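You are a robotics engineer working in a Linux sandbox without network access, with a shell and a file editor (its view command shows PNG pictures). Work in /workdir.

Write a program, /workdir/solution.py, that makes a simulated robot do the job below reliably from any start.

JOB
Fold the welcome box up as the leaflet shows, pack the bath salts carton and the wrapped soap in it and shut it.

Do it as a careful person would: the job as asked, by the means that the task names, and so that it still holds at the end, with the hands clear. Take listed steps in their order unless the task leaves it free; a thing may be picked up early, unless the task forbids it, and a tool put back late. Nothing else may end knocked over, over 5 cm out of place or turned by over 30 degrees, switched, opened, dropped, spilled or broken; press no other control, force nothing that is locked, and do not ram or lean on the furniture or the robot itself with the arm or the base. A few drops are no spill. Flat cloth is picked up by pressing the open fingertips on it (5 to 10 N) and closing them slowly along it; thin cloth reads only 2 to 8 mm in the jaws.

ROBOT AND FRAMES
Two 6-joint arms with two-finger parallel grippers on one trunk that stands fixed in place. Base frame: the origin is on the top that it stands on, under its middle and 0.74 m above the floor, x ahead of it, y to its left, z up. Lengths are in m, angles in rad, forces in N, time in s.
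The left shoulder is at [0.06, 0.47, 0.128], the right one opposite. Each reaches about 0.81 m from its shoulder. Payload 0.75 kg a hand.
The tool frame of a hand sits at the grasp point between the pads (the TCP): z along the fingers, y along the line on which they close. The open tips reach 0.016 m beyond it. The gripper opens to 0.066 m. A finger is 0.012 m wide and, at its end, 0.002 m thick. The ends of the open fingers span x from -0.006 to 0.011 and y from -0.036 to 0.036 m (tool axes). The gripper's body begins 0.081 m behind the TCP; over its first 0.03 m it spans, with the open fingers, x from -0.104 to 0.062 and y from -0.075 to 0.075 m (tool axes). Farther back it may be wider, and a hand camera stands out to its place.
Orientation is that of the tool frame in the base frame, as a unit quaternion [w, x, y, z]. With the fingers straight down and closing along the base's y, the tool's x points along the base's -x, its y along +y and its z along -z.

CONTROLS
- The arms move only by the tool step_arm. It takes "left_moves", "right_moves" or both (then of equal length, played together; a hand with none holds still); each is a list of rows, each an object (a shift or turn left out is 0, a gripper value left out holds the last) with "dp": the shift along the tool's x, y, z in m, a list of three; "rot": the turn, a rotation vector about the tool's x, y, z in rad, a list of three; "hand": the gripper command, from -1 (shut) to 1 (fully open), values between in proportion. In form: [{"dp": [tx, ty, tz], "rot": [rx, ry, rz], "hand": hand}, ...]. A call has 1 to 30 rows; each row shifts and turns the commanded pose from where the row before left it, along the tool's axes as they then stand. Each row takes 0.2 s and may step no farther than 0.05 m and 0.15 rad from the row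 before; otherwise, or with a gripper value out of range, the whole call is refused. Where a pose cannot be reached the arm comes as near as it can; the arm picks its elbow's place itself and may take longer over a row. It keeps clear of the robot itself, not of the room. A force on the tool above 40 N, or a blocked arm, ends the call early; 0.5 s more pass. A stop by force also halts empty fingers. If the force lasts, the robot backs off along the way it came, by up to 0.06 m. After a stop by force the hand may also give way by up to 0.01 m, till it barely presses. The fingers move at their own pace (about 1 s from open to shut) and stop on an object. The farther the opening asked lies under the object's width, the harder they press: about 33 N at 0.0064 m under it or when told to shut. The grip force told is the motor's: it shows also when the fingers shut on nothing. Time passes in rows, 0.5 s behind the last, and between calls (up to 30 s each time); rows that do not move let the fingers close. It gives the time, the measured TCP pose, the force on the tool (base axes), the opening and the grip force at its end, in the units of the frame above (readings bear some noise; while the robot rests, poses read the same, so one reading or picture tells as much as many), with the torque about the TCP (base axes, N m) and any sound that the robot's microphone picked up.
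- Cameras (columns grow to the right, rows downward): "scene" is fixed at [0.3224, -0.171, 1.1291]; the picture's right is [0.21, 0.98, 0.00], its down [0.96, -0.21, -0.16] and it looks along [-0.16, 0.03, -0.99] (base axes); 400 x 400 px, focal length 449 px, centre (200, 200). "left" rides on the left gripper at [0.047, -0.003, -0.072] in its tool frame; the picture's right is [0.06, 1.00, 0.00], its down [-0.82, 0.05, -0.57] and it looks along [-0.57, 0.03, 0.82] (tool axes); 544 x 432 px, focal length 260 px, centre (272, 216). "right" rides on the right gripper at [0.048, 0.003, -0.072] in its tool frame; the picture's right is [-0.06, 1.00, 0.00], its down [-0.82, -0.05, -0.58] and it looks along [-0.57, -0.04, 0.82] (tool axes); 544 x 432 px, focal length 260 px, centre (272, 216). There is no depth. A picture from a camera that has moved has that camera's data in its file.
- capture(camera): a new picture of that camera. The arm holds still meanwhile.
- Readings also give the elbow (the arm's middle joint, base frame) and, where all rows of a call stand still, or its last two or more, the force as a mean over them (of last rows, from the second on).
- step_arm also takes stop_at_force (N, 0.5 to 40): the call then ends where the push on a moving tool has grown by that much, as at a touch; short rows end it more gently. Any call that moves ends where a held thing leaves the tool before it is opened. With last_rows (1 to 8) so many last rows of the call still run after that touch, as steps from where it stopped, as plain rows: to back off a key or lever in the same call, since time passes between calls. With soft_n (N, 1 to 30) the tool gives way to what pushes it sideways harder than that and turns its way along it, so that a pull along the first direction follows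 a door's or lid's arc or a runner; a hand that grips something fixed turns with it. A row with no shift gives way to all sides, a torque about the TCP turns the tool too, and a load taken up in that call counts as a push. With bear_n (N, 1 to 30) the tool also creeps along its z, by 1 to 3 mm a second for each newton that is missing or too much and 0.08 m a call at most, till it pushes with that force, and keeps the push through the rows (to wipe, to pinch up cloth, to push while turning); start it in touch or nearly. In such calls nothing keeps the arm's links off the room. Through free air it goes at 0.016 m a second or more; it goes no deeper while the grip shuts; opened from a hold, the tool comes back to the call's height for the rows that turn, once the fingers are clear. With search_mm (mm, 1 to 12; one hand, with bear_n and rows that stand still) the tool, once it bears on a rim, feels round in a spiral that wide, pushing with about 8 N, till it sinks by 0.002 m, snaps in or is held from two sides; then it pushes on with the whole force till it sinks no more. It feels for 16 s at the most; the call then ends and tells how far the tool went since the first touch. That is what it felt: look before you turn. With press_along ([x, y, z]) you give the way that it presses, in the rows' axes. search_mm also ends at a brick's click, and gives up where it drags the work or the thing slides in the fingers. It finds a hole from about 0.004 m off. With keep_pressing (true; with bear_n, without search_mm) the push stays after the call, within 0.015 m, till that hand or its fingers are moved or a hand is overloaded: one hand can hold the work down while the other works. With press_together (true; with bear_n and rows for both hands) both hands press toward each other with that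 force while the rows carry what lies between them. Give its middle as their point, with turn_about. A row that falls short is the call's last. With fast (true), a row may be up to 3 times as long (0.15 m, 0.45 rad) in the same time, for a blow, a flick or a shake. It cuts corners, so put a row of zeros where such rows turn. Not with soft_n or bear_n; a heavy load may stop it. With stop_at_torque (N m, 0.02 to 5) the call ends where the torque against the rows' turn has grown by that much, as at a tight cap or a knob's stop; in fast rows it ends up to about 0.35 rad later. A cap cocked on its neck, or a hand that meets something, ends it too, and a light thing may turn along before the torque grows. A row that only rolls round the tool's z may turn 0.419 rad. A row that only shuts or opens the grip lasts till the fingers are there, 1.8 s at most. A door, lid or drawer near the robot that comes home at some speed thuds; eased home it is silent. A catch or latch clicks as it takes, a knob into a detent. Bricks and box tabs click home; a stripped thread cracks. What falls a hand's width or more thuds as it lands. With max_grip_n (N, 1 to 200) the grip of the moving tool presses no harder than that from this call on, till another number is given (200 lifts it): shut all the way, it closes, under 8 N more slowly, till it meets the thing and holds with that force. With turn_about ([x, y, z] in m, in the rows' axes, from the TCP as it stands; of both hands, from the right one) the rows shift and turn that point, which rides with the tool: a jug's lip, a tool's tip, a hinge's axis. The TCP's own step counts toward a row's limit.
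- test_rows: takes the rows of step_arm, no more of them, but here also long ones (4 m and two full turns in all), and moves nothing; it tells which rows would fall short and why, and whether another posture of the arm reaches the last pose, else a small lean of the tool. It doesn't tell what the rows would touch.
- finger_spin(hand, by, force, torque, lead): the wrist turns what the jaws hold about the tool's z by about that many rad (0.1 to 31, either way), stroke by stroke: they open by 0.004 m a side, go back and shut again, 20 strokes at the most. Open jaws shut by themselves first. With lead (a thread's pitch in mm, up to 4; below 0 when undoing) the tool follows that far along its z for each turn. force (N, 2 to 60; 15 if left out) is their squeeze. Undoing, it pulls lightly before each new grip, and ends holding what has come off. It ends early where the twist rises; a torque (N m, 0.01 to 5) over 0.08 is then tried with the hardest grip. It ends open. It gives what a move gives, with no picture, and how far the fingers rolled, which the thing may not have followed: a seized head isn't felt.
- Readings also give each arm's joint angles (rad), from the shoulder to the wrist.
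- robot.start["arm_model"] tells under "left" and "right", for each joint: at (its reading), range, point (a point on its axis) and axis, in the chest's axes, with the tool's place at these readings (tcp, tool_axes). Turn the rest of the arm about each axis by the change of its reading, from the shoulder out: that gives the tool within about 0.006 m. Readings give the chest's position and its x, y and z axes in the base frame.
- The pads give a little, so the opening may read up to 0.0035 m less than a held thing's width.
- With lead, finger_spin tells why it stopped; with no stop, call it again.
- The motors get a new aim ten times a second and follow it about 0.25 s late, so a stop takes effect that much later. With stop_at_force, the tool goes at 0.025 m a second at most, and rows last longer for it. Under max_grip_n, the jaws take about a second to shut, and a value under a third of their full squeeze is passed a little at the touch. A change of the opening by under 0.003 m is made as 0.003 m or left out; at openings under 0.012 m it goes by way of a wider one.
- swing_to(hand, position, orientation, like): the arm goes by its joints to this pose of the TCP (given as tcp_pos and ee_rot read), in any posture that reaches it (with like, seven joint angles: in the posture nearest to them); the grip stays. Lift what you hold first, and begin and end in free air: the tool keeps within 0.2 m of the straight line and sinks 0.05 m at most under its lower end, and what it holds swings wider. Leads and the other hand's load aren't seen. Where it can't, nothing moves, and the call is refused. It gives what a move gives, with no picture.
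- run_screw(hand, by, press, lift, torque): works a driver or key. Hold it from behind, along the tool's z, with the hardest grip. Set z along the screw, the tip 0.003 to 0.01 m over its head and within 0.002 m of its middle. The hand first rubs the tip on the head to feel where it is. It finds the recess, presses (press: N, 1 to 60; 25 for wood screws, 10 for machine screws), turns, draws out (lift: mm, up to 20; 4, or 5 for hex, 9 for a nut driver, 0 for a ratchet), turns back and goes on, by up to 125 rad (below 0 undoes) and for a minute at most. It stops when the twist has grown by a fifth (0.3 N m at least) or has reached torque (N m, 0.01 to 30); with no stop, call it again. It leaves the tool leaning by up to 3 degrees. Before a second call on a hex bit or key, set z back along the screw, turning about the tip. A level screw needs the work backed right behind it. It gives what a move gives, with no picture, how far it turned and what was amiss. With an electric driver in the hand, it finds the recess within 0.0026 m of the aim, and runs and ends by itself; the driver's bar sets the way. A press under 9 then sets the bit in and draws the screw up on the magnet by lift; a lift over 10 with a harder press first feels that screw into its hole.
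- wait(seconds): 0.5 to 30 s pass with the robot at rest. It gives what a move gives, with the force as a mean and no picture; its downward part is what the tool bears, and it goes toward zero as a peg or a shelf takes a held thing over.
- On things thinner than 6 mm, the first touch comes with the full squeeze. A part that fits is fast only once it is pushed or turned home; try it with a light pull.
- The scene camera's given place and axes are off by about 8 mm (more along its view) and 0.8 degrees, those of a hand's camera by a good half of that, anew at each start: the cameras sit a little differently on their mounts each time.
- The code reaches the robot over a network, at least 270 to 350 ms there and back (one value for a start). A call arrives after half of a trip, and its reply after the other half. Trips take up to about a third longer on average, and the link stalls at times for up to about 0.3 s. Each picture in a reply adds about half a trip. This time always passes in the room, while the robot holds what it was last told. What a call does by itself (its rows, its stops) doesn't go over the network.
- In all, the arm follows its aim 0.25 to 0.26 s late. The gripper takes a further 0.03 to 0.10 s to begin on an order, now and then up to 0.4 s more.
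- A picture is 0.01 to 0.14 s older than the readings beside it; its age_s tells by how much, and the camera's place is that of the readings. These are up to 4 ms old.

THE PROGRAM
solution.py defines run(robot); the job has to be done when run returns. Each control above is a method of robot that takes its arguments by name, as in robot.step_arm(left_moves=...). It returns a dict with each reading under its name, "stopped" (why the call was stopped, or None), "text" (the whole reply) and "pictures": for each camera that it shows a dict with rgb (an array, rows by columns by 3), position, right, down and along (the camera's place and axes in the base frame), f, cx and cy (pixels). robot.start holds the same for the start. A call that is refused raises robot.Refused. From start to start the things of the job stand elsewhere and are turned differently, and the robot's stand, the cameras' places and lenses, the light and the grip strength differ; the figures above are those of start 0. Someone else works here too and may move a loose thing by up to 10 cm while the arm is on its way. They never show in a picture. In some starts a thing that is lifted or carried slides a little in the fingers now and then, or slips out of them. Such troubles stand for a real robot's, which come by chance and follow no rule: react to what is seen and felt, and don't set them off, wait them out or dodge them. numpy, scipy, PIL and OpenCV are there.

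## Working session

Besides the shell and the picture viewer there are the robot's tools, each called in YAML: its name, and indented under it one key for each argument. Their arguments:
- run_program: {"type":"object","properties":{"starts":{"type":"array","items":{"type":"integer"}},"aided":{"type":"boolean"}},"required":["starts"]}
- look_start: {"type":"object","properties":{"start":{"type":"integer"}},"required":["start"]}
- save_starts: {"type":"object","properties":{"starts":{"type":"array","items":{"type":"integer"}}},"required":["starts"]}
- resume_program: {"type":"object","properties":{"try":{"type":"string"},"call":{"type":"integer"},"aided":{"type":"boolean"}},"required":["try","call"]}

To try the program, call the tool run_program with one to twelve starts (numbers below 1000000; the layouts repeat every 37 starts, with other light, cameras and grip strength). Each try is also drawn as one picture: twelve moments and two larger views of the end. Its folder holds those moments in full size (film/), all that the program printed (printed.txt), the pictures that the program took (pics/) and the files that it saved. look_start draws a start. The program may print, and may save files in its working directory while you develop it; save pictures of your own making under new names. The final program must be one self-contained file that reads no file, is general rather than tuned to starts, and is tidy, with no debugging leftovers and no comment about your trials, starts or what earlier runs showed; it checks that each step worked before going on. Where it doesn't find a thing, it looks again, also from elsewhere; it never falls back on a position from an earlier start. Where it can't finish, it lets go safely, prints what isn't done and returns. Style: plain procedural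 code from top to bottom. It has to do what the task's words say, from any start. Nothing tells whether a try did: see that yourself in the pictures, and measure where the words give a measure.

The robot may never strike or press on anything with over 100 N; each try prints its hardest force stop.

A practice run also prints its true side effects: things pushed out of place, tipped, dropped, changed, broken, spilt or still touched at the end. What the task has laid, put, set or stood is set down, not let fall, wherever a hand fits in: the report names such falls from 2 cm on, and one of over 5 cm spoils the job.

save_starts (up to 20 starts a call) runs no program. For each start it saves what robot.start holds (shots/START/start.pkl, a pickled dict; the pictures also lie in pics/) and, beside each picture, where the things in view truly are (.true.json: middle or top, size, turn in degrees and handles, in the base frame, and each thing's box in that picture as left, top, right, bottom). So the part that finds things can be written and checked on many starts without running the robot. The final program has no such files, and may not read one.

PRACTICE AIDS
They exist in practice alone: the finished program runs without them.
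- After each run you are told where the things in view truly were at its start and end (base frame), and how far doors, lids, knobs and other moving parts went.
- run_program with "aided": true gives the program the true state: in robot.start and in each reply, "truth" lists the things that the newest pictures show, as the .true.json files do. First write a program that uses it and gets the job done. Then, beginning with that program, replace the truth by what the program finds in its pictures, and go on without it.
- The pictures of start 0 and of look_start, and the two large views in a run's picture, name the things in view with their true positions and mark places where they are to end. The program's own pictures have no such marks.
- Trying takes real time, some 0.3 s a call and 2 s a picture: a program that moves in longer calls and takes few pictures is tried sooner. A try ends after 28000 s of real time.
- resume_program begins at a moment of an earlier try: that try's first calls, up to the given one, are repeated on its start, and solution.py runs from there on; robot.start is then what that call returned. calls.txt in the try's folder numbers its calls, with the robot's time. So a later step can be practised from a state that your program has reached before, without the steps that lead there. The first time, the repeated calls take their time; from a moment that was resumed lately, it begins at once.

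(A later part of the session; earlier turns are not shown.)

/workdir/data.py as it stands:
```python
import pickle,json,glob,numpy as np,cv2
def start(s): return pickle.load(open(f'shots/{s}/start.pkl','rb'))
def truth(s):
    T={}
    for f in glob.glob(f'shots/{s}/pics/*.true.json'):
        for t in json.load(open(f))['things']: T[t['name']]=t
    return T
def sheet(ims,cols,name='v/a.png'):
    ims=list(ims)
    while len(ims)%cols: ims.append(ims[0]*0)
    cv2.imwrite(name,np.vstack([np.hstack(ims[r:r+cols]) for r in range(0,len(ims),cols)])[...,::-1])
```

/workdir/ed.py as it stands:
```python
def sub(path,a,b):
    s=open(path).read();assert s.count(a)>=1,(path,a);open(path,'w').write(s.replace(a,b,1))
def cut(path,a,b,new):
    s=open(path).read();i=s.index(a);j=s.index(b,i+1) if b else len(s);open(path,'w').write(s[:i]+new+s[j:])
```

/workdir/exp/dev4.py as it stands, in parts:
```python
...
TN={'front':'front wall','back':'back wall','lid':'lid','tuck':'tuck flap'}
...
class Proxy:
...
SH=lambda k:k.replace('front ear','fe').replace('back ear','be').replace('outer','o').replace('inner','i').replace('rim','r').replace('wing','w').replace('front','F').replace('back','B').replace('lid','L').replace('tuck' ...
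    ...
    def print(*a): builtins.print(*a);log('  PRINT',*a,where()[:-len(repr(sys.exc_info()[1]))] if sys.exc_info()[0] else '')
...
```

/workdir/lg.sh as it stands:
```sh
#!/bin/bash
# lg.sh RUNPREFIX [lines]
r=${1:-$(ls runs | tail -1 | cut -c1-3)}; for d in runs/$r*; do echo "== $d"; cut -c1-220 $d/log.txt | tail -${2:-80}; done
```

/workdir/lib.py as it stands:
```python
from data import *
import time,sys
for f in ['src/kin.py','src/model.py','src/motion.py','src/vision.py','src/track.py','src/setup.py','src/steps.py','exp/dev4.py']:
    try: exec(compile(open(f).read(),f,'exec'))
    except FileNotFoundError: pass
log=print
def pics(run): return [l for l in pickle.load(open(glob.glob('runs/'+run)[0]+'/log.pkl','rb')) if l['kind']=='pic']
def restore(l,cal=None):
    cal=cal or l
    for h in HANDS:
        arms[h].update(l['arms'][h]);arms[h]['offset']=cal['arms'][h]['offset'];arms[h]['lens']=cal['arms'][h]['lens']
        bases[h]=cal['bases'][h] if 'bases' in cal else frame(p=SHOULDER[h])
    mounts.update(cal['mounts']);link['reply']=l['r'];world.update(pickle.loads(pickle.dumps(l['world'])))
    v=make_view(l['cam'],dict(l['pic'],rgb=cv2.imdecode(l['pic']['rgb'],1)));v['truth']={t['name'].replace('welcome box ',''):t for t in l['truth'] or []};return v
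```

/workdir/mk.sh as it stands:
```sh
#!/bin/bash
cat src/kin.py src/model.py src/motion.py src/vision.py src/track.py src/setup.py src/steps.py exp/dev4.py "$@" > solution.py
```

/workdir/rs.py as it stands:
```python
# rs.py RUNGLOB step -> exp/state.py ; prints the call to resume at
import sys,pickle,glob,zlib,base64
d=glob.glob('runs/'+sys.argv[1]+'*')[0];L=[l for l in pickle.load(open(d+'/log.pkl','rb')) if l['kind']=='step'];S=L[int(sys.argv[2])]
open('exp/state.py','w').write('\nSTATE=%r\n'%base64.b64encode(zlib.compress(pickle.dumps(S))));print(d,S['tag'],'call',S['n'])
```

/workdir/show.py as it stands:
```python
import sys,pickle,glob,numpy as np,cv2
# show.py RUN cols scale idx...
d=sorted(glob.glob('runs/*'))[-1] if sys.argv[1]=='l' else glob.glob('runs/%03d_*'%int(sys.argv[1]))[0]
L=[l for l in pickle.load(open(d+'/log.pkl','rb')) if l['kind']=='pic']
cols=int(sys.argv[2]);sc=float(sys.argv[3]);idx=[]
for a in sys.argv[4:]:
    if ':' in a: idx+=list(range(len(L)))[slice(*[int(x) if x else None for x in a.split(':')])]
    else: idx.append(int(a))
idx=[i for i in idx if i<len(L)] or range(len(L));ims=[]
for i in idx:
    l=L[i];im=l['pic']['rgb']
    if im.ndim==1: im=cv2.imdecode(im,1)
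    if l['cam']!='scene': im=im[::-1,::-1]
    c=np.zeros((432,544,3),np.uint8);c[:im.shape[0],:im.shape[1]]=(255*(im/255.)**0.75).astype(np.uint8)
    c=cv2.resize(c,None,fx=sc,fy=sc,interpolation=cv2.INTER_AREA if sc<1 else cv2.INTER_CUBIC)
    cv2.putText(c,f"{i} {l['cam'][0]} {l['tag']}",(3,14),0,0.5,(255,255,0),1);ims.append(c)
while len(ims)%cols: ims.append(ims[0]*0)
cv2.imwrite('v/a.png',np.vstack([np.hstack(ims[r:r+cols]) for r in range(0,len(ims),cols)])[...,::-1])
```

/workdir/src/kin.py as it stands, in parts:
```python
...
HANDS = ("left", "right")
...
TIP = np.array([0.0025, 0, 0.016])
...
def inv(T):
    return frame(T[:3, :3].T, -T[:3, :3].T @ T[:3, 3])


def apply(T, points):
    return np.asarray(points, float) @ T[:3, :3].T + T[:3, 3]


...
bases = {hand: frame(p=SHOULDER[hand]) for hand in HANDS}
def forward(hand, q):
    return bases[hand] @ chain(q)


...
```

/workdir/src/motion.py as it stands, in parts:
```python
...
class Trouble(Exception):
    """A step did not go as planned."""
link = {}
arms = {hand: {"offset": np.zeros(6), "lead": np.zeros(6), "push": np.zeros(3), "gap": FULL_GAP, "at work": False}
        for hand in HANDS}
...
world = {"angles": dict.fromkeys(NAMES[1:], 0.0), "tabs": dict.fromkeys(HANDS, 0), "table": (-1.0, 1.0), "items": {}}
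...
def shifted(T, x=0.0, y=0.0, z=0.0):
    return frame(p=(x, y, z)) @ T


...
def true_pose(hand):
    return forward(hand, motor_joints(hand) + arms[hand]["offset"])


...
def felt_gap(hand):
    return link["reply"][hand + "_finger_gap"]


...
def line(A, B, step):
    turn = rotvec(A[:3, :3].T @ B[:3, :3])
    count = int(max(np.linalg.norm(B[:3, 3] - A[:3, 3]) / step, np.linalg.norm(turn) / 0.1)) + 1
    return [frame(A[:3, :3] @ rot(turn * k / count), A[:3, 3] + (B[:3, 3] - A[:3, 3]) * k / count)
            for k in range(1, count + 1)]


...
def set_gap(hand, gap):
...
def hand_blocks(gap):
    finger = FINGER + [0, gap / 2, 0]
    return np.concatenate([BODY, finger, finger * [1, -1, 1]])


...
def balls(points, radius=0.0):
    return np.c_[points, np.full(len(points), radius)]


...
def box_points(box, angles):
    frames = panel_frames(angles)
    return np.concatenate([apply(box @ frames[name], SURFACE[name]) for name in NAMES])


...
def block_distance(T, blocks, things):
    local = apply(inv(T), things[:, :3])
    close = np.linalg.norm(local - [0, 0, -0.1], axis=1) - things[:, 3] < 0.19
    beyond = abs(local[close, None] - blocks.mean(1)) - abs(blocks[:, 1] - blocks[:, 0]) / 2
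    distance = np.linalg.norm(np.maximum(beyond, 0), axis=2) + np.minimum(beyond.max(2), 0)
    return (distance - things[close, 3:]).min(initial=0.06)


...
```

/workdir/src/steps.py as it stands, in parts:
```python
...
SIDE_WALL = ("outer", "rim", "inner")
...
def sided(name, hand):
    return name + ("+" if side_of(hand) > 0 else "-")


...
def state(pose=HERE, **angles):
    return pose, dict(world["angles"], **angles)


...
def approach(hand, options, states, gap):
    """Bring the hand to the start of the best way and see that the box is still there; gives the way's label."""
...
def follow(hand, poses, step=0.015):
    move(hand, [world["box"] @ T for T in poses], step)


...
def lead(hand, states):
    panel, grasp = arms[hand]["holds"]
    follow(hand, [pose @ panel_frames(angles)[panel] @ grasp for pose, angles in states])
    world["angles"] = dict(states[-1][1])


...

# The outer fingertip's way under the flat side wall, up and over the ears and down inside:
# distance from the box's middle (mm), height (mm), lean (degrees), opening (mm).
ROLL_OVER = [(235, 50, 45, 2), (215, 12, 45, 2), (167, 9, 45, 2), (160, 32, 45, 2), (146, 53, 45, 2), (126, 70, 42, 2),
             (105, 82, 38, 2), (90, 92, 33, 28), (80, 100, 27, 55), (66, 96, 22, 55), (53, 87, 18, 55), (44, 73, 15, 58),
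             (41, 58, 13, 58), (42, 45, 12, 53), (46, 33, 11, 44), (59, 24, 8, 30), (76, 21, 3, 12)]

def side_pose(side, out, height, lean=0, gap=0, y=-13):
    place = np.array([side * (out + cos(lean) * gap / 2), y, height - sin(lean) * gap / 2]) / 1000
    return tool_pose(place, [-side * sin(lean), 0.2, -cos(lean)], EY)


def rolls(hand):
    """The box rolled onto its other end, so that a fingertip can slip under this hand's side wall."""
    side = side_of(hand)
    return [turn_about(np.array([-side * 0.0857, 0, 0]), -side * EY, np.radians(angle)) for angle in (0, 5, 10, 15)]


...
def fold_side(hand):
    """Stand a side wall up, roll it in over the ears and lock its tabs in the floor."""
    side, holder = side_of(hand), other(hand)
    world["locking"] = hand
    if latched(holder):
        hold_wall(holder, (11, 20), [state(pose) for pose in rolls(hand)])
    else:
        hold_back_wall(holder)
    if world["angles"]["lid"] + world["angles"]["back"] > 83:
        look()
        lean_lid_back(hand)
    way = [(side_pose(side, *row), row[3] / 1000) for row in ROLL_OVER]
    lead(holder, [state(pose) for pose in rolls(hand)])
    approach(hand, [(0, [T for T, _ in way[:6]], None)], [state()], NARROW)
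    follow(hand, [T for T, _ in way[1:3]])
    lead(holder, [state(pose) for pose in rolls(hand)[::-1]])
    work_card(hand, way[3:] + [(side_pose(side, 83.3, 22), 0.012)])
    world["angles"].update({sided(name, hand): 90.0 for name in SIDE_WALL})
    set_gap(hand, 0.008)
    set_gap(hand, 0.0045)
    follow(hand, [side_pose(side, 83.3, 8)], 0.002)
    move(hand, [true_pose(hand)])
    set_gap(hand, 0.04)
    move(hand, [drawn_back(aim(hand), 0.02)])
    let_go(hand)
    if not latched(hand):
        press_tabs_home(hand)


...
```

```bash
cd /workdir && cat > mv.py <<'E'
# mv.py RUN a b : tip places (box frame), forces for calls a..b
exec(open('lib.py').read())
L=pickle.load(open(glob.glob('runs/'+sys.argv[1]+'*')[0]+'/log.pkl','rb'));a,b=int(sys.argv[2]),int(sys.argv[3]);prev={}
for l in L:
    if 'world' in l and l['n']<=b: S=l;bases.update(l['bases'])
    if l['kind']=='move':
        if a<=l['n']<=b:
            s=''
            for h in HANDS:
                if h in prev and np.allclose(prev[h][0],l['aim'][h]) and abs(prev[h][1]-l['r'][h+'_finger_gap'])<5e-4 and np.linalg.norm(prev[h][2]-l['r'][h+'_contact_force'])<4: continue
                link['reply']=l['r'];arms[h]['offset']=S['arms'][h]['offset'];B=inv(S['world']['box']);T=B@true_pose(h);A=B@forward(h,l['aim'][h])
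                s+=' %s tip(%.0f,%.0f,%.0f) e(%.0f,%.0f,%.0f) F(%.0f,%.0f,%.0f) g%.1f/%.0f'%(h[0],*apply(T,TIP)*1e3,*(apply(T,TIP)-apply(A,TIP))*1e3,*B[:3,:3]@l['r'][h+'_contact_force'],l['r'][h+'_finger_gap']*1e3,l['r'][h+'_grasp_force'])
            print(l['n'],'%.0f'%l['r']['time'],l['name'][:2],s)
        prev={h:(l['aim'][h],l['r'][h+'_finger_gap'],np.array(l['r'][h+'_contact_force'])) for h in HANDS}
E
python3 mv.py 056_start12 355 402; ls runs/056_start12/film; sed -n 1,60p exp/steps1.py
```

```text
355 609 sw  l tip(235,-12,49) e(-0,-0,0) F(-0,-0,2) g1.6/0
356 611 st  l tip(169,-12,8) e(1,0,-0) F(1,2,1) g1.6/0
357 613 st  r tip(-84,22,29) e(-0,-0,1) F(-5,4,14) g0.9/30
358 614 st  l tip(163,-12,30) e(2,-0,-1) F(0,-0,-2) g1.6/0
359 616 st  l tip(149,-13,51) e(2,-0,-2) F(0,0,-2) g1.6/0
360 618 st  l tip(129,-14,68) e(2,-1,-1) F(0,1,-3) g1.6/0
361 620 st  l tip(107,-13,80) e(1,-1,-1) F(3,2,0) g1.6/0
362 621 st  l tip(103,-13,84) e(1,-1,-1) F(3,2,-0) g27.6/0
363 622 st  l tip(105,-14,87) e(1,-1,-0) F(2,3,-0) g55.2/0
364 624 st  l tip(94,-14,85) e(3,-2,-1) F(4,2,0) g55.0/0
365 625 st  l tip(82,-15,78) e(3,-2,-1) F(3,1,0) g55.0/0
366 627 st  l tip(74,-14,65) e(2,-2,-0) F(4,2,-1) g57.7/0
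367 628 st  l tip(71,-14,52) e(2,-2,1) F(3,2,1) g58.0/0
368 630 st  l tip(68,-14,40) e(-0,-2,0) F(3,2,2) g52.0/0
369 631 st  l tip(66,-15,32) e(-2,-2,3) F(1,1,2) g44.2/1
370 632 st  l tip(73,-14,23) e(-0,-1,1) F(3,2,2) g29.9/1
371 634 st  l tip(79,-12,22) e(-3,1,1) F(1,2,1) g15.4/15
372 635 st  l tip(80,-11,23) e(-4,2,1) F(1,2,0) g15.4/14
373 636 st 
374 638 st 
375 640 st  l tip(80,-11,22) e(-4,2,14) F(9,5,25) g14.5/30
376 641 st  l tip(80,-11,23) e(0,-0,1) F(2,0,0) g14.0/30
377 642 st  l tip(79,-11,25) e(-1,-1,3) F(-0,0,-1) g40.3/0
378 644 st  l tip(80,-15,42) e(-0,-0,0) F(-0,-1,-3) g40.3/0
379 645 st  l tip(80,-25,97) e(-0,0,1) F(-0,-1,-2) g40.3/0
380 647 st  l tip(81,-26,98) e(0,-1,2) F(-2,-1,-1) g0.0/22
381 648 sw  l tip(83,-6,89) e(-0,-1,1) F(-4,-2,0) g0.0/22
382 650 st  l tip(84,1,68) e(0,0,-0) F(-0,0,1) g0.0/22
383 651 st  l tip(83,1,63) e(-1,1,-0) F(-0,-1,1) g0.0/22
384 652 st  l tip(83,1,62) e(-0,1,0) F(-0,-1,1) g0.0/22
385 653 st  l tip(83,1,61) e(-0,1,-0) F(1,0,2) g0.0/22
386 654 st  l tip(83,1,60) e(-0,1,-0) F(-1,-1,4) g0.0/23
387 655 st  l tip(83,1,59) e(-0,1,-1) F(1,-1,8) g0.0/22
388 656 st  l tip(83,1,58) e(-1,1,-2) F(-0,-2,12) g0.0/23
389 658 st 
390 659 st  l tip(83,1,58) e(-1,1,-2) F(-2,-1,21) g0.0/22
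391 660 st 
392 661 st  l tip(83,1,58) e(-1,1,-2) F(-0,0,27) g0.0/22
393 662 st 
394 664 st  l tip(83,1,65) e(-0,1,1) F(-0,-0,-1) g0.0/22
395 665 st  l tip(84,-11,120) e(0,-0,2) F(-1,0,-2) g0.0/23
396 666 st  r tip(-83,22,29) e(1,-0,1) F(-1,1,3) g0.9/30
397 669 st  r tip(-83,22,29) e(1,-0,1) F(0,1,0) g32.0/0
398 670 st  r tip(-86,-15,69) e(-1,-0,-0) F(-3,4,0) g32.0/0
399 672 st  l tip(83,-11,123) e(0,-1,5) F(-1,-1,0) g65.5/0
400 674 sw  l tip(114,-48,166) e(1,1,0) F(-3,-3,0) g65.5/0
401 676 sw  l tip(149,-84,215) e(1,1,-0) F(-3,-3,1) g65.5/0
402 677 st  r tip(-86,-17,68) e(-2,-2,-1) F(-4,4,0) g66.0/0
00_0s.png
01_42s.png
02_96s.png
03_146s.png
04_214s.png
05_302s.png
06_439s.png
07_511s.png
08_570s.png
09_679s.png
10_744s.png
11_806s.png
def roll_over(g,h,panel,G,watch=False):
    s=side_of(g);B=world['box'];sn='+-'[s<0]
    St=[(rolled(B,-s,a),folded()) for a in (0,5,10,15)]
    lead(h,panel,G,St);rep(h,'rolled')
    P=[B@side_pose(s,*r) for r in ROLL_OVER]
    sc,q,_=best_way(g,[(0,P[:6],0)],[box_points(*St[0])],0.03);log('side',sc,q)
    travel(g,q,0.002);move(g,P[1:3]);lead(h,panel,G,St[::-1]);rep(h,'unrolled');see('under',[h],False)
    for k in range(3,len(P)):
        for n in range(3):
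            try: move(g,[P[k]],0.008,gap=ROLL_OVER[k][3]/1000 if k>6 else None);break
            except Trouble as e:
                if 'left the tool' not in str(e): raise
        if watch and k>=12 and k%2==0: rep(g,str(k));see('k%d'%k,[g],False)
    T=B@side_pose(s,83.3,22,0,0);move(g,[T])
    for gp in (0.008,0.0045): set_gap(g,gp);rep(g,'shut');see('shut',[g],False)
    move(g,[shifted(T,z=-0.014)],0.002);rep(g,'down');see('down',[g],False)
    move(g,[true_pose(g)]);set_gap(g,0.04);see('opened',[g],False);move(g,[drawn_back(aim(g),0.07)])
    set_gap(g,0.0);press_on(g,B@side_pose(s,83.3,59,0,0,y=0),8);c=link['clicks']
    for _ in range(6):
        move(g,[aim(g)],push=arms[g]['push']-3*EZ);rep(g,'press')
        if link['clicks']>=c+2: break
    lift_off(g);let_go(h,0.04,0.07);set_gap(g,FULL_GAP);see('side done')
def second_wall(g):
    h=other(g);s=side_of(g);B=world['box'];panel='outer'+'+-'[s>0]
    St=[(rolled(B,-s,a),folded()) for a in (0,5,10,15)]
    T=B@side_pose(-s,83.3,28,0,0,y=0);G=inv(B)@T
    sc,q,_=best_way(h,[(0,[drawn_back(T,0.06)]+[b@G for b,a in St],0)],[box_points(*t) for t in St[:1]+St],0.04);log('holder',sc,q)
    travel(h,q,0.04);move(h,[T]);set_gap(h,0);rep(h,'pinch');bear(h,7)
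    roll_over(g,h,'floor',G,True)
def true_item(n):
    t=D['truth'][n];return frame(rz(np.radians(t['yaw'])),t['centre'])
def pack(name,x):
    B=world['box'];I=world['items'].pop(name);size=ITEMS[name];best=(-np.inf,None,None);card=[box_points(B,folded())]
    for h in HANDS:
        opts=[]
        for turn in (90,-90):
            goal=B@frame(rz(np.radians(turn)),[x,0.004,CARD+size[2]/2])
            for lean in (8,16,24):
                for f in (1,-1):
                    G=tool_pose([0,0,0.0045-size[2]/2],[sin(lean)*np.sign(turn),0,-cos(lean)],f*EX)
                    opts.append((lean*0.004,[shifted(I@G,z=0.05),I@G,shifted(I@G,z=0.1),shifted(goal@G,z=0.1),goal@G],(h,G,goal,turn,lean,f)))
        w=best_way(h,opts,card,FULL_GAP)
        if w[0]>best[0]: best=w
    sc,q,(h,G,goal,*lab)=best;log('pack',h,sc,lab)
    travel(h,q,FULL_GAP);move(h,[I@G]);f0=felt_force(h);set_gap(h,size[1]-0.004);rep(h,'grip');move(h,[shifted(I@G,z=0.11)]);rep(h,'lifted')
    arms[h]['loaded']=True;travel(h,inverse(h,shifted(goal@G,z=0.1),arms[h]['aim']));arms[h]['loaded']=False;see('over',[h]);move(h,[shifted(goal@G,z=0.01)]);move(h,[goal@G],0.003);rep(h,'down')
    set_gap(h,size[1]+0.007);move(h,[shifted(goal@G,z=0.09)]);see('packed',[h]);log(apply(inv(B),true_item(name)[:3,3]));rest(h)
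def hold_wall(h,y=-0.025,lean=30):
    s=side_of(h);B=world['box'];T=B@tool_pose([s*0.0833,y,0.032],[0,sin(lean),-cos(lean)],EY)
    sc,q,_=best_way(h,[(0,[drawn_back(T,0.06),T],0)],[box_points(B,folded())],0.04);log('holder',sc,q)
    travel(h,q,0.04);move(h,[T]);set_gap(h,0);rep(h,'pinch');bear(h,6)
def wing(g,top=148):
    s=side_of(g);e='wing'+'+-'[s<0];B=world['box'];t0=world['angles']['tuck'];l0=world['angles']['lid']
    St=[(B,folded(**{e:a,'tuck':t0-35*(a>115),'lid':np.interp(a,[20,90],[l0,-8])})) for a in [*sweep(world['angles'][e],top,10)]]
    Bk=[(B,folded(**{e:a,'tuck':t0-35*(a>115),'lid':-8})) for a in sweep(top-10,90,10)]
    G=pinch(g,e,[(abs(al-30)*0.01,s*0.11,0.192,-90-s*al) for al in range(10,50,10)],St+Bk,0.04)
    lead(g,e,G,St);dwell(2);see('max',[g],False);rep(g);lead(g,e,G,Bk);let_go(g);see('set',[g])
def tuck(g,top=125):
    s=side_of(g);B=world['box'];l0=world['angles']['lid']
    St=[(B,folded(tuck=a,lid=np.interp(a,[0,top],[l0,-25]))) for a in sweep(world['angles']['tuck'],top,10)]
```

```bash
cd /workdir && sed -i "s|glob.glob('runs/%03d_\*'%int(sys.argv\[1\]))\[0\]|glob.glob('runs/'+sys.argv[1]+'*')[0]|" show.py && python3 show.py 056_start12 3 0.9 71 72 73 74 75 76
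```

```text
(no output)
```

View /workdir/v/a.png

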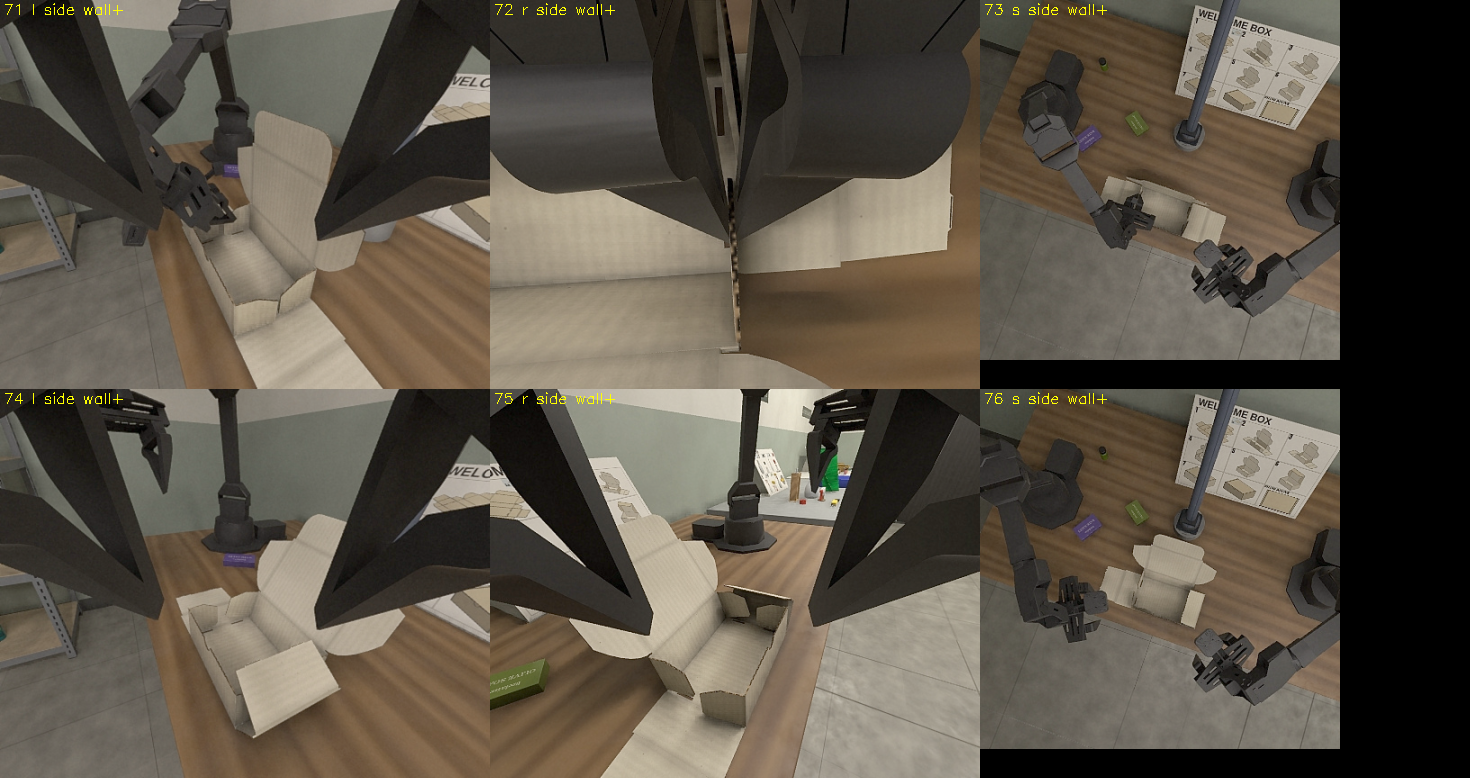

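```bash
cd /workdir && python3 - <<'E'
from ed import *
cut('src/steps.py',"# The outer fingertip's way under","def side_pose",'''# The inner fingertip's way under the flat side wall (or astride a half-folded one), over the ears and down inside:
# distance from the box's middle (mm), height (mm), lean (degrees), opening (mm).
# It rises at the end, which lifts the tabs over the floor.
FROM_FLAT = [(235, 50, 45, 2), (215, 12, 45, 2), (167, 9, 45, 2), (160, 32, 45, 2), (146, 53, 45, 2), (126, 70, 42, 2),
             (105, 82, 38, 2), (90, 92, 33, 28), (80, 100, 27, 55), (66, 96, 22, 55), (53, 87, 18, 55), (44, 73, 15, 58)]
FROM_HALF = [(117, 109, 35, 62), (88, 68, 35, 62), (70, 68, 30, 58), (55, 66, 24, 56)]
INSIDE = [(41, 58, 13, 58), (40, 45, 12, 53), (44, 31, 8, 46), (56, 20, 2, 33), (67, 16, -3, 23), (73, 17, -3, 16),
          (78, 20, -2, 10), (81, 22, 0, 4.5)]


''')
cut('src/steps.py',"    way = [(side_pose(side, *row), row[3] / 1000) for row in ROLL_OVER]","    follow(hand, [side_pose(side, 83.3, 8)], 0.002)",'''    flat = world["angles"][sided("outer", hand)] < 25
    way = [(side_pose(side, *row), row[3] / 1000) for row in (FROM_FLAT if flat else FROM_HALF) + INSIDE]
    if flat:
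        lead(holder, [state(pose) for pose in rolls(hand)])
    approach(hand, [(0, [T for T, _ in way[:6]], None)], [state()], way[0][1])
    if flat:
        follow(hand, [T for T, _ in way[1:3]])
        lead(holder, [state(pose) for pose in rolls(hand)[::-1]])
    work_card(hand, way[3 if flat else 1:])
    if felt_gap(hand) > 0.009:
        set_gap(hand, 0.04)
        raise Trouble("the side wall did not close")
    world["angles"].update({sided(name, hand): 90.0 for name in SIDE_WALL})
''')
E
cat > exp/h1.py <<'E'

def peek(tag,keys,cams=('left','right','scene')):
    D['tag']=tag;n=D['n']
    for c in cams: link['robot'].capture(camera=c)
    log('   ',tag,*['%s=%.0f'%(SH(k),D['truth'][TN[k]]['now']) for k in keys if TN[k] in D['truth'] and D['truth'][TN[k]]['n']>n],'gap',*['%.1f/%.0f'%(felt_gap(h)*1000,link['reply'][h+'_grasp_force']) for h in HANDS])
_wc=work_card
def work_card(hand,way):
    for k,w in enumerate(way):
        _wc(hand,[w])
        if not all(map(latched,HANDS)) and len(way)-k<=7: peek('row%d'%k,[sided(n,hand) for n in SIDE_WALL],(hand,))
E
python3 rs.py 056_start12 10 && ./mk.sh exp/state.py exp/h1.py && python3 -c "import solution"
```

```text
runs/056_start12 side wall+ call 326
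```

resume_program:
  try: "056_start12"
  call: 326
  aided: true

```text
start 12: the program ran to its end; ended at 793 s after 154 calls; force stops 0; side effects: none; picture: runs/057_start12/film.png
truly, at the start (base frame, m): welcome box middle [0.215, 0.034, 0.001], turned 98.0 degrees; bath salts carton middle [0.115, -0.314, 0.009], turned -32.0 degrees; welcome box inside top [0.212, 0.034, 0.002], turned 98.0 degrees; wrapped soap middle [0.015, -0.176, 0.009], turned -127.0 degrees; welcome box left inner wall middle [0.24, -0.14, 0.001], turned to 0.0 degrees (shut 90.0, open 0.0); welcome box left wall top middle [0.236, -0.11, 0.001], turned to 0.0 degrees (shut 90.0, open 0.0); welcome box left outer wall middle [0.231, -0.079, 0.001], turned to -0.0 degrees (shut 90.0, open 0.0); welcome box right inner wall middle [0.191, 0.208, 0.001], turned to 0.0 degrees (shut 90.0, open 0.0); welcome box left front ear middle [0.313, -0.061, 0.001], turned to -0.0 degrees (shut 90.0, open 0.0); welcome box right front ear middle [0.283, 0.153, 0.001], turned to -0.0 degrees (shut 90.0, open 0.0); welcome box left back ear middle [0.148, -0.084, 0.001], turned to 0.0 degrees (shut 90.0, open 0.0); welcome box right wall top middle [0.195, 0.178, 0.001], turned to 0.0 degrees (shut 90.0, open 0.0)
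truly, at the end (base frame, m): welcome box middle [0.319, 0.218, 0.056], turned 137.0 degrees; bath salts carton middle [0.261, -0.036, 0.009], turned 179.0 degrees; welcome box inside top [0.317, 0.216, 0.052], turned 137.0 degrees; wrapped soap middle [0.015, -0.176, 0.009], turned -127.0 degrees; welcome box front wall middle [0.305, 0.203, 0.116], turned to 89.5 degrees (shut 90.0, open 0.0); welcome box right wall top middle [0.219, 0.234, 0.065], turned to 89.0 degrees (shut 90.0, open 0.0); welcome box right outer wall middle [0.236, 0.256, 0.06], turned to 89.6 degrees (shut 90.0, open 0.0); welcome box right inner wall middle [0.239, 0.252, 0.06], turned to 91.4 degrees (shut 90.0, open 0.0); welcome box left wall top middle [0.341, 0.119, 0.065], turned to 87.5 degrees (shut 90.0, open 0.0); welcome box left outer wall middle [0.362, 0.138, 0.06], turned to 89.6 degrees (shut 90.0, open 0.0); welcome box right lid wing middle [0.164, 0.197, 0.006], turned to 0.4 degrees (shut 90.0, open 0.0); welcome box back wall middle [0.294, 0.191, 0.005], turned to 90.2 degrees (shut 90.0, open 0.0); welcome box lid middle [0.237, 0.131, 0.006], turned to -11.7 degrees (shut 90.0, open 0.0); welcome box tuck flap middle [0.182, 0.072, 0.002], turned to 0.6 degrees (shut 90.0, open 0.0); welcome box left lid wing middle [0.308, 0.062, 0.006], turned to -0.7 degrees (shut 90.0, open 0.0)
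truly, parts that move: welcome box left inner wall turns from 90 (shut) to 0 (open) degrees: 0 at the start, 0 to 108.8 on the way, 92.9 at the end; welcome box left wall top turns from 90 (shut) to 0 (open) degrees: 0 at the start, -0.1 to 102.4 on the way, 87.5 at the end; welcome box left outer wall turns from 90 (shut) to 0 (open) degrees: -0 at the start, -0.1 to 90.4 on the way, 89.6 at the end; welcome box right inner wall turns from 90 (shut) to 0 (open) degrees: 0 at the start, 0 to 103.3 on the way, 91.4 at the end; welcome box left front ear turns from 90 (shut) to 0 (open) degrees: -0 at the start, -25.5 to 146.6 on the way, 89.5 at the end; welcome box right front ear turns from 90 (shut) to 0 (open) degrees: -0 at the start, -25.5 to 146.6 on the way, 89.5 at the end; welcome box left back ear turns from 90 (shut) to 0 (open) degrees: 0 at the start, 0 to 156.3 on the way, 89.5 at the end; welcome box right wall top turns from 90 (shut) to 0 (open) degrees: 0 at the start, 0 to 101.1 on the way, 89 at the end
```

```bash
cd /workdir && ./lg.sh
```

```text
== runs/057_start12
327 #0 side wall+ left t=564 cpu=1 p0
340   look 0.53 (264,-2,90) err(-1,1,-0) F=88/90 B=91/90 fe+=81/83 be+=87/88 fe-=85/83 be-=92/89
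370     row10 o+=90 r+=98 i+=10 gap 52.0/0 0.9/30
372     row11 o+=89 r+=101 i+=25 gap 46.0/0 0.9/30
374     row12 o+=89 r+=100 i+=46 gap 32.7/0 0.9/30
376     row13 o+=89 r+=101 i+=61 gap 22.8/1 0.9/30
378     row14 o+=89 r+=94 i+=72 gap 17.0/4 0.9/30
379   ! ['stopped in row 1 (left hand): the held thing left the tool; the commanded pose is now the ']
381     row15 o+=90 r+=74 i+=103 gap 9.9/0 0.9/30
383     row16 o+=90 r+=78 i+=102 gap 6.0/8 0.9/30
384   ! ['heard: click, click']
400   look 0.58 (264,-3,90) err(-0,1,0) L=-16/-15 T=1/-1 fe+=90/90 o+=90/90 r+=90/88 i+=90/92
400 #1 side wall- right t=668 cpu=5 p15
425     row10 o-=90 r-=101 i-=10 gap 5.5/30 52.7/0
427     row11 o-=90 r-=102 i-=26 gap 5.5/30 46.2/1
429     row12 o-=90 r-=102 i-=47 gap 5.5/30 32.9/1
431     row13 o-=90 r-=102 i-=60 gap 5.5/30 23.0/0
433     row14 o-=89 r-=93 i-=74 gap 5.5/30 17.0/3
434   ! ['stopped in row 1 (right hand): the held thing left the tool; the commanded pose is now the']
436     row15 o-=90 r-=74 i-=104 gap 5.5/30 10.3/0
438     row16 o-=90 r-=71 i-=109 gap 5.5/30 5.7/7
439   ! ['heard: click, click']
455   look 0.58 (265,-5,90) err(-1,0,0) fe-=90/90 o-=90/90 r-=90/88 i-=90/93
455 #2 bath salts carton packed bath salts carton t=747 cpu=7 p27
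480 Traceback (most recent call last):
  File "solution.py", line 1847, in run
    main(Counter(S['tries']))
    ~~~~^^^^^^^^^^^^^^^^^^^^^
  File "solution.py", line 1853, in main
    def main(tries): do_job(tries)
                     ~~~~~~^^^^^^^
  File "solution.py", line 1769, in do_job
    views = look(folds)
  File "solution.py", line 1825, in look
    v=_look(worked,*a,**k);report(v,worked);return v
  File "solution.py", line 1109, in look
    raise Trouble("the box is not in sight")
<run_path>.Trouble: the box is not in sight
```

```bash
cd /workdir; python3 mv.py 057_start12 456 480; ls runs/057_start12/film; python3 show.py 057_start12 3 0.9 24:30
```

```text
456 752 sw  l tip(260,47,328) e(0,-1,-1) F(-1,-1,1) g66.0/0
457 754 sw  r tip(-254,44,330) e(-0,-1,-1) F(2,-2,2) g66.0/0
458 756 sw  r tip(-310,149,75) e(1,0,0) F(1,1,2) g66.0/0
461 759 st  r tip(-308,149,6) e(0,0,1) F(1,-1,1) g66.0/0
462 761 st  r tip(-308,149,5) e(0,0,-0) F(0,1,6) g49.2/17
463 768 st  r tip(-211,3,71) e(-1,-0,-1) F(1,1,-3) g49.2/18
464 772 st  r tip(-30,5,18) e(1,1,-1) F(1,-0,1) g49.2/18
465 773 st  r tip(-30,5,9) e(1,1,0) F(1,-0,0) g49.2/17
466 775 st  r tip(-30,5,7) e(0,1,-2) F(-1,2,1) g56.4/0
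467 776 st  r tip(-30,5,33) e(0,1,-0) F(0,1,-2) g56.4/0
468 778 st  r tip(-28,-16,84) e(-1,-1,-1) F(-5,3,-1) g56.4/0
469 779 sw  l tip(148,-85,214) e(0,0,-1) F(2,2,-1) g66.0/0
470 781 st  r tip(-27,-16,85) e(-1,-1,-0) F(1,-0,1) g66.0/0
471 783 sw  r tip(-83,-61,156) e(0,-1,-0) F(5,-4,-0) g66.0/0
472 785 sw  r tip(-147,-85,215) e(0,0,-0) F(4,-4,2) g66.0/0
476 790 sw  l tip(261,47,328) e(0,-1,-0) F(-2,-1,2) g66.0/0
477 792 sw  r tip(-254,44,330) e(0,-0,-0) F(2,-2,3) g66.0/0
00_0s.png
01_34s.png
02_82s.png
03_126s.png
04_175s.png
05_247s.png
06_381s.png
07_523s.png
08_579s.png
09_670s.png
10_757s.png
11_793s.png
```

View /workdir/v/a.png

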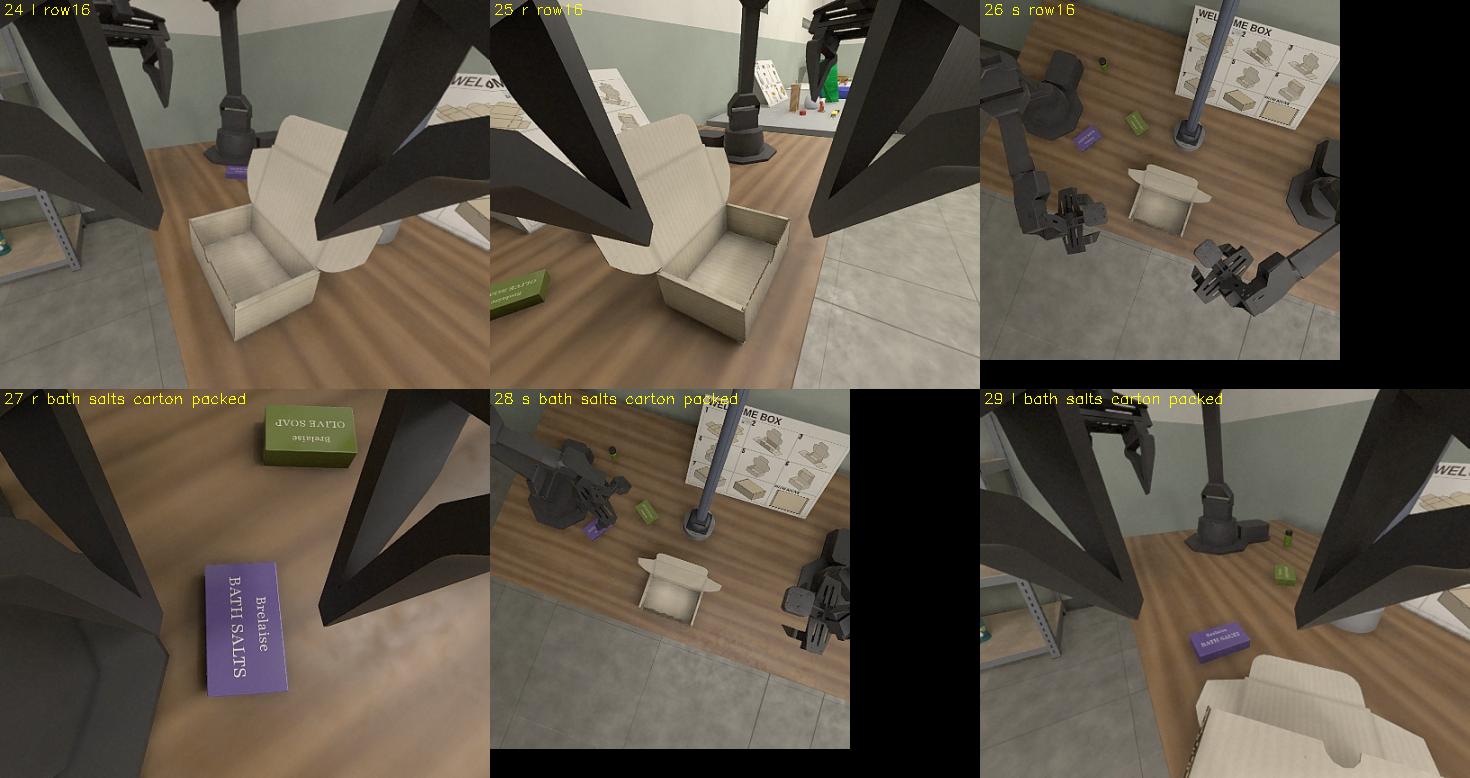

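```bash
cd /workdir && python3 - <<'E'
import sys
exec(open('lib.py').read())
L=pickle.load(open('runs/057_start12/log.pkl','rb'))
S=[l for l in L if l['kind']=='step'][2];world.update(S['world']);bases.update(S['bases']);B=inv(world['box'])
print({k:round(v) for k,v in world['angles'].items()})
card=balls(box_points(world['box'],world['angles']))
P={l['n']:forward('right',l['aim']['right']) for l in L if l['kind']=='move' and 458<=l['n']<=468}
for l in L:
    if l['kind']=='move' and 462<=l['n']<=465: print(l['n'],l['aim']['right'],l['r']['right_joint angles'],(B@P[l['n']])[:3,0],(B@P[l['n']])[:3,2])
for T in line(P[463],shifted(P[464],z=0.068),0.03)+line(shifted(P[464],z=0.068),P[464],0.02): print((B@T)[:3,3],block_distance(T,hand_blocks(0.05),card))
E
python3 show.py 057_start12 3 0.9 29:35
```

```text
{'front': 90, 'back': 89, 'lid': -15, 'tuck': 0, 'front ear+': 90, 'back ear+': 90, 'wing+': 2, 'outer+': 90, 'rim+': 90, 'inner+': 90, 'front ear-': 90, 'back ear-': 90, 'wing-': 2, 'outer-': 90, 'rim-': 90, 'inner-': 90}
462 [ 1.622 -0.204  2.633 -0.359  0.943 -0.745] [1.635, -0.199, 0.0, 2.627, -0.374, 0.944, -0.752] [-0.472 -0.812  0.342] [-0.172 -0.296 -0.94 ]
463 [0.771 0.206 1.841 0.188 1.407 0.728] [0.777, 0.206, 0.0, 1.84, 0.178, 1.405, 0.71] [0.027 0.94  0.341] [-0.075  0.342 -0.937]
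464 [1.018 0.722 1.171 0.255 1.507 0.985] [1.028, 0.724, 0.0, 1.166, 0.244, 1.508, 0.969] [0.027 0.94  0.341] [-0.075  0.342 -0.937]
465 [1.018 0.735 1.182 0.256 1.484 0.979] [1.028, 0.737, 0.0, 1.176, 0.244, 1.485, 0.963] [0.027 0.94  0.341] [-0.075  0.342 -0.937]
[-0.183 -0.004  0.088] 0.05980727378105229
[-0.158 -0.004  0.09 ] 0.041875270336868026
[-0.132 -0.004  0.092] 0.02219844410934608
[-0.106 -0.004  0.094] 0.01693817924318322
[-0.081 -0.004  0.096] 0.03068910311887947
[-0.055 -0.004  0.099] 0.02545190397236078
[-0.029 -0.004  0.101] 0.03418866678336926
[-0.029 -0.004  0.084] 0.022529390466773366
[-0.029 -0.004  0.067] 0.015432227603752045
[-0.029 -0.004  0.05 ] 0.0075333922316497175
[-0.029 -0.004  0.033] -0.0013127032375389713
```

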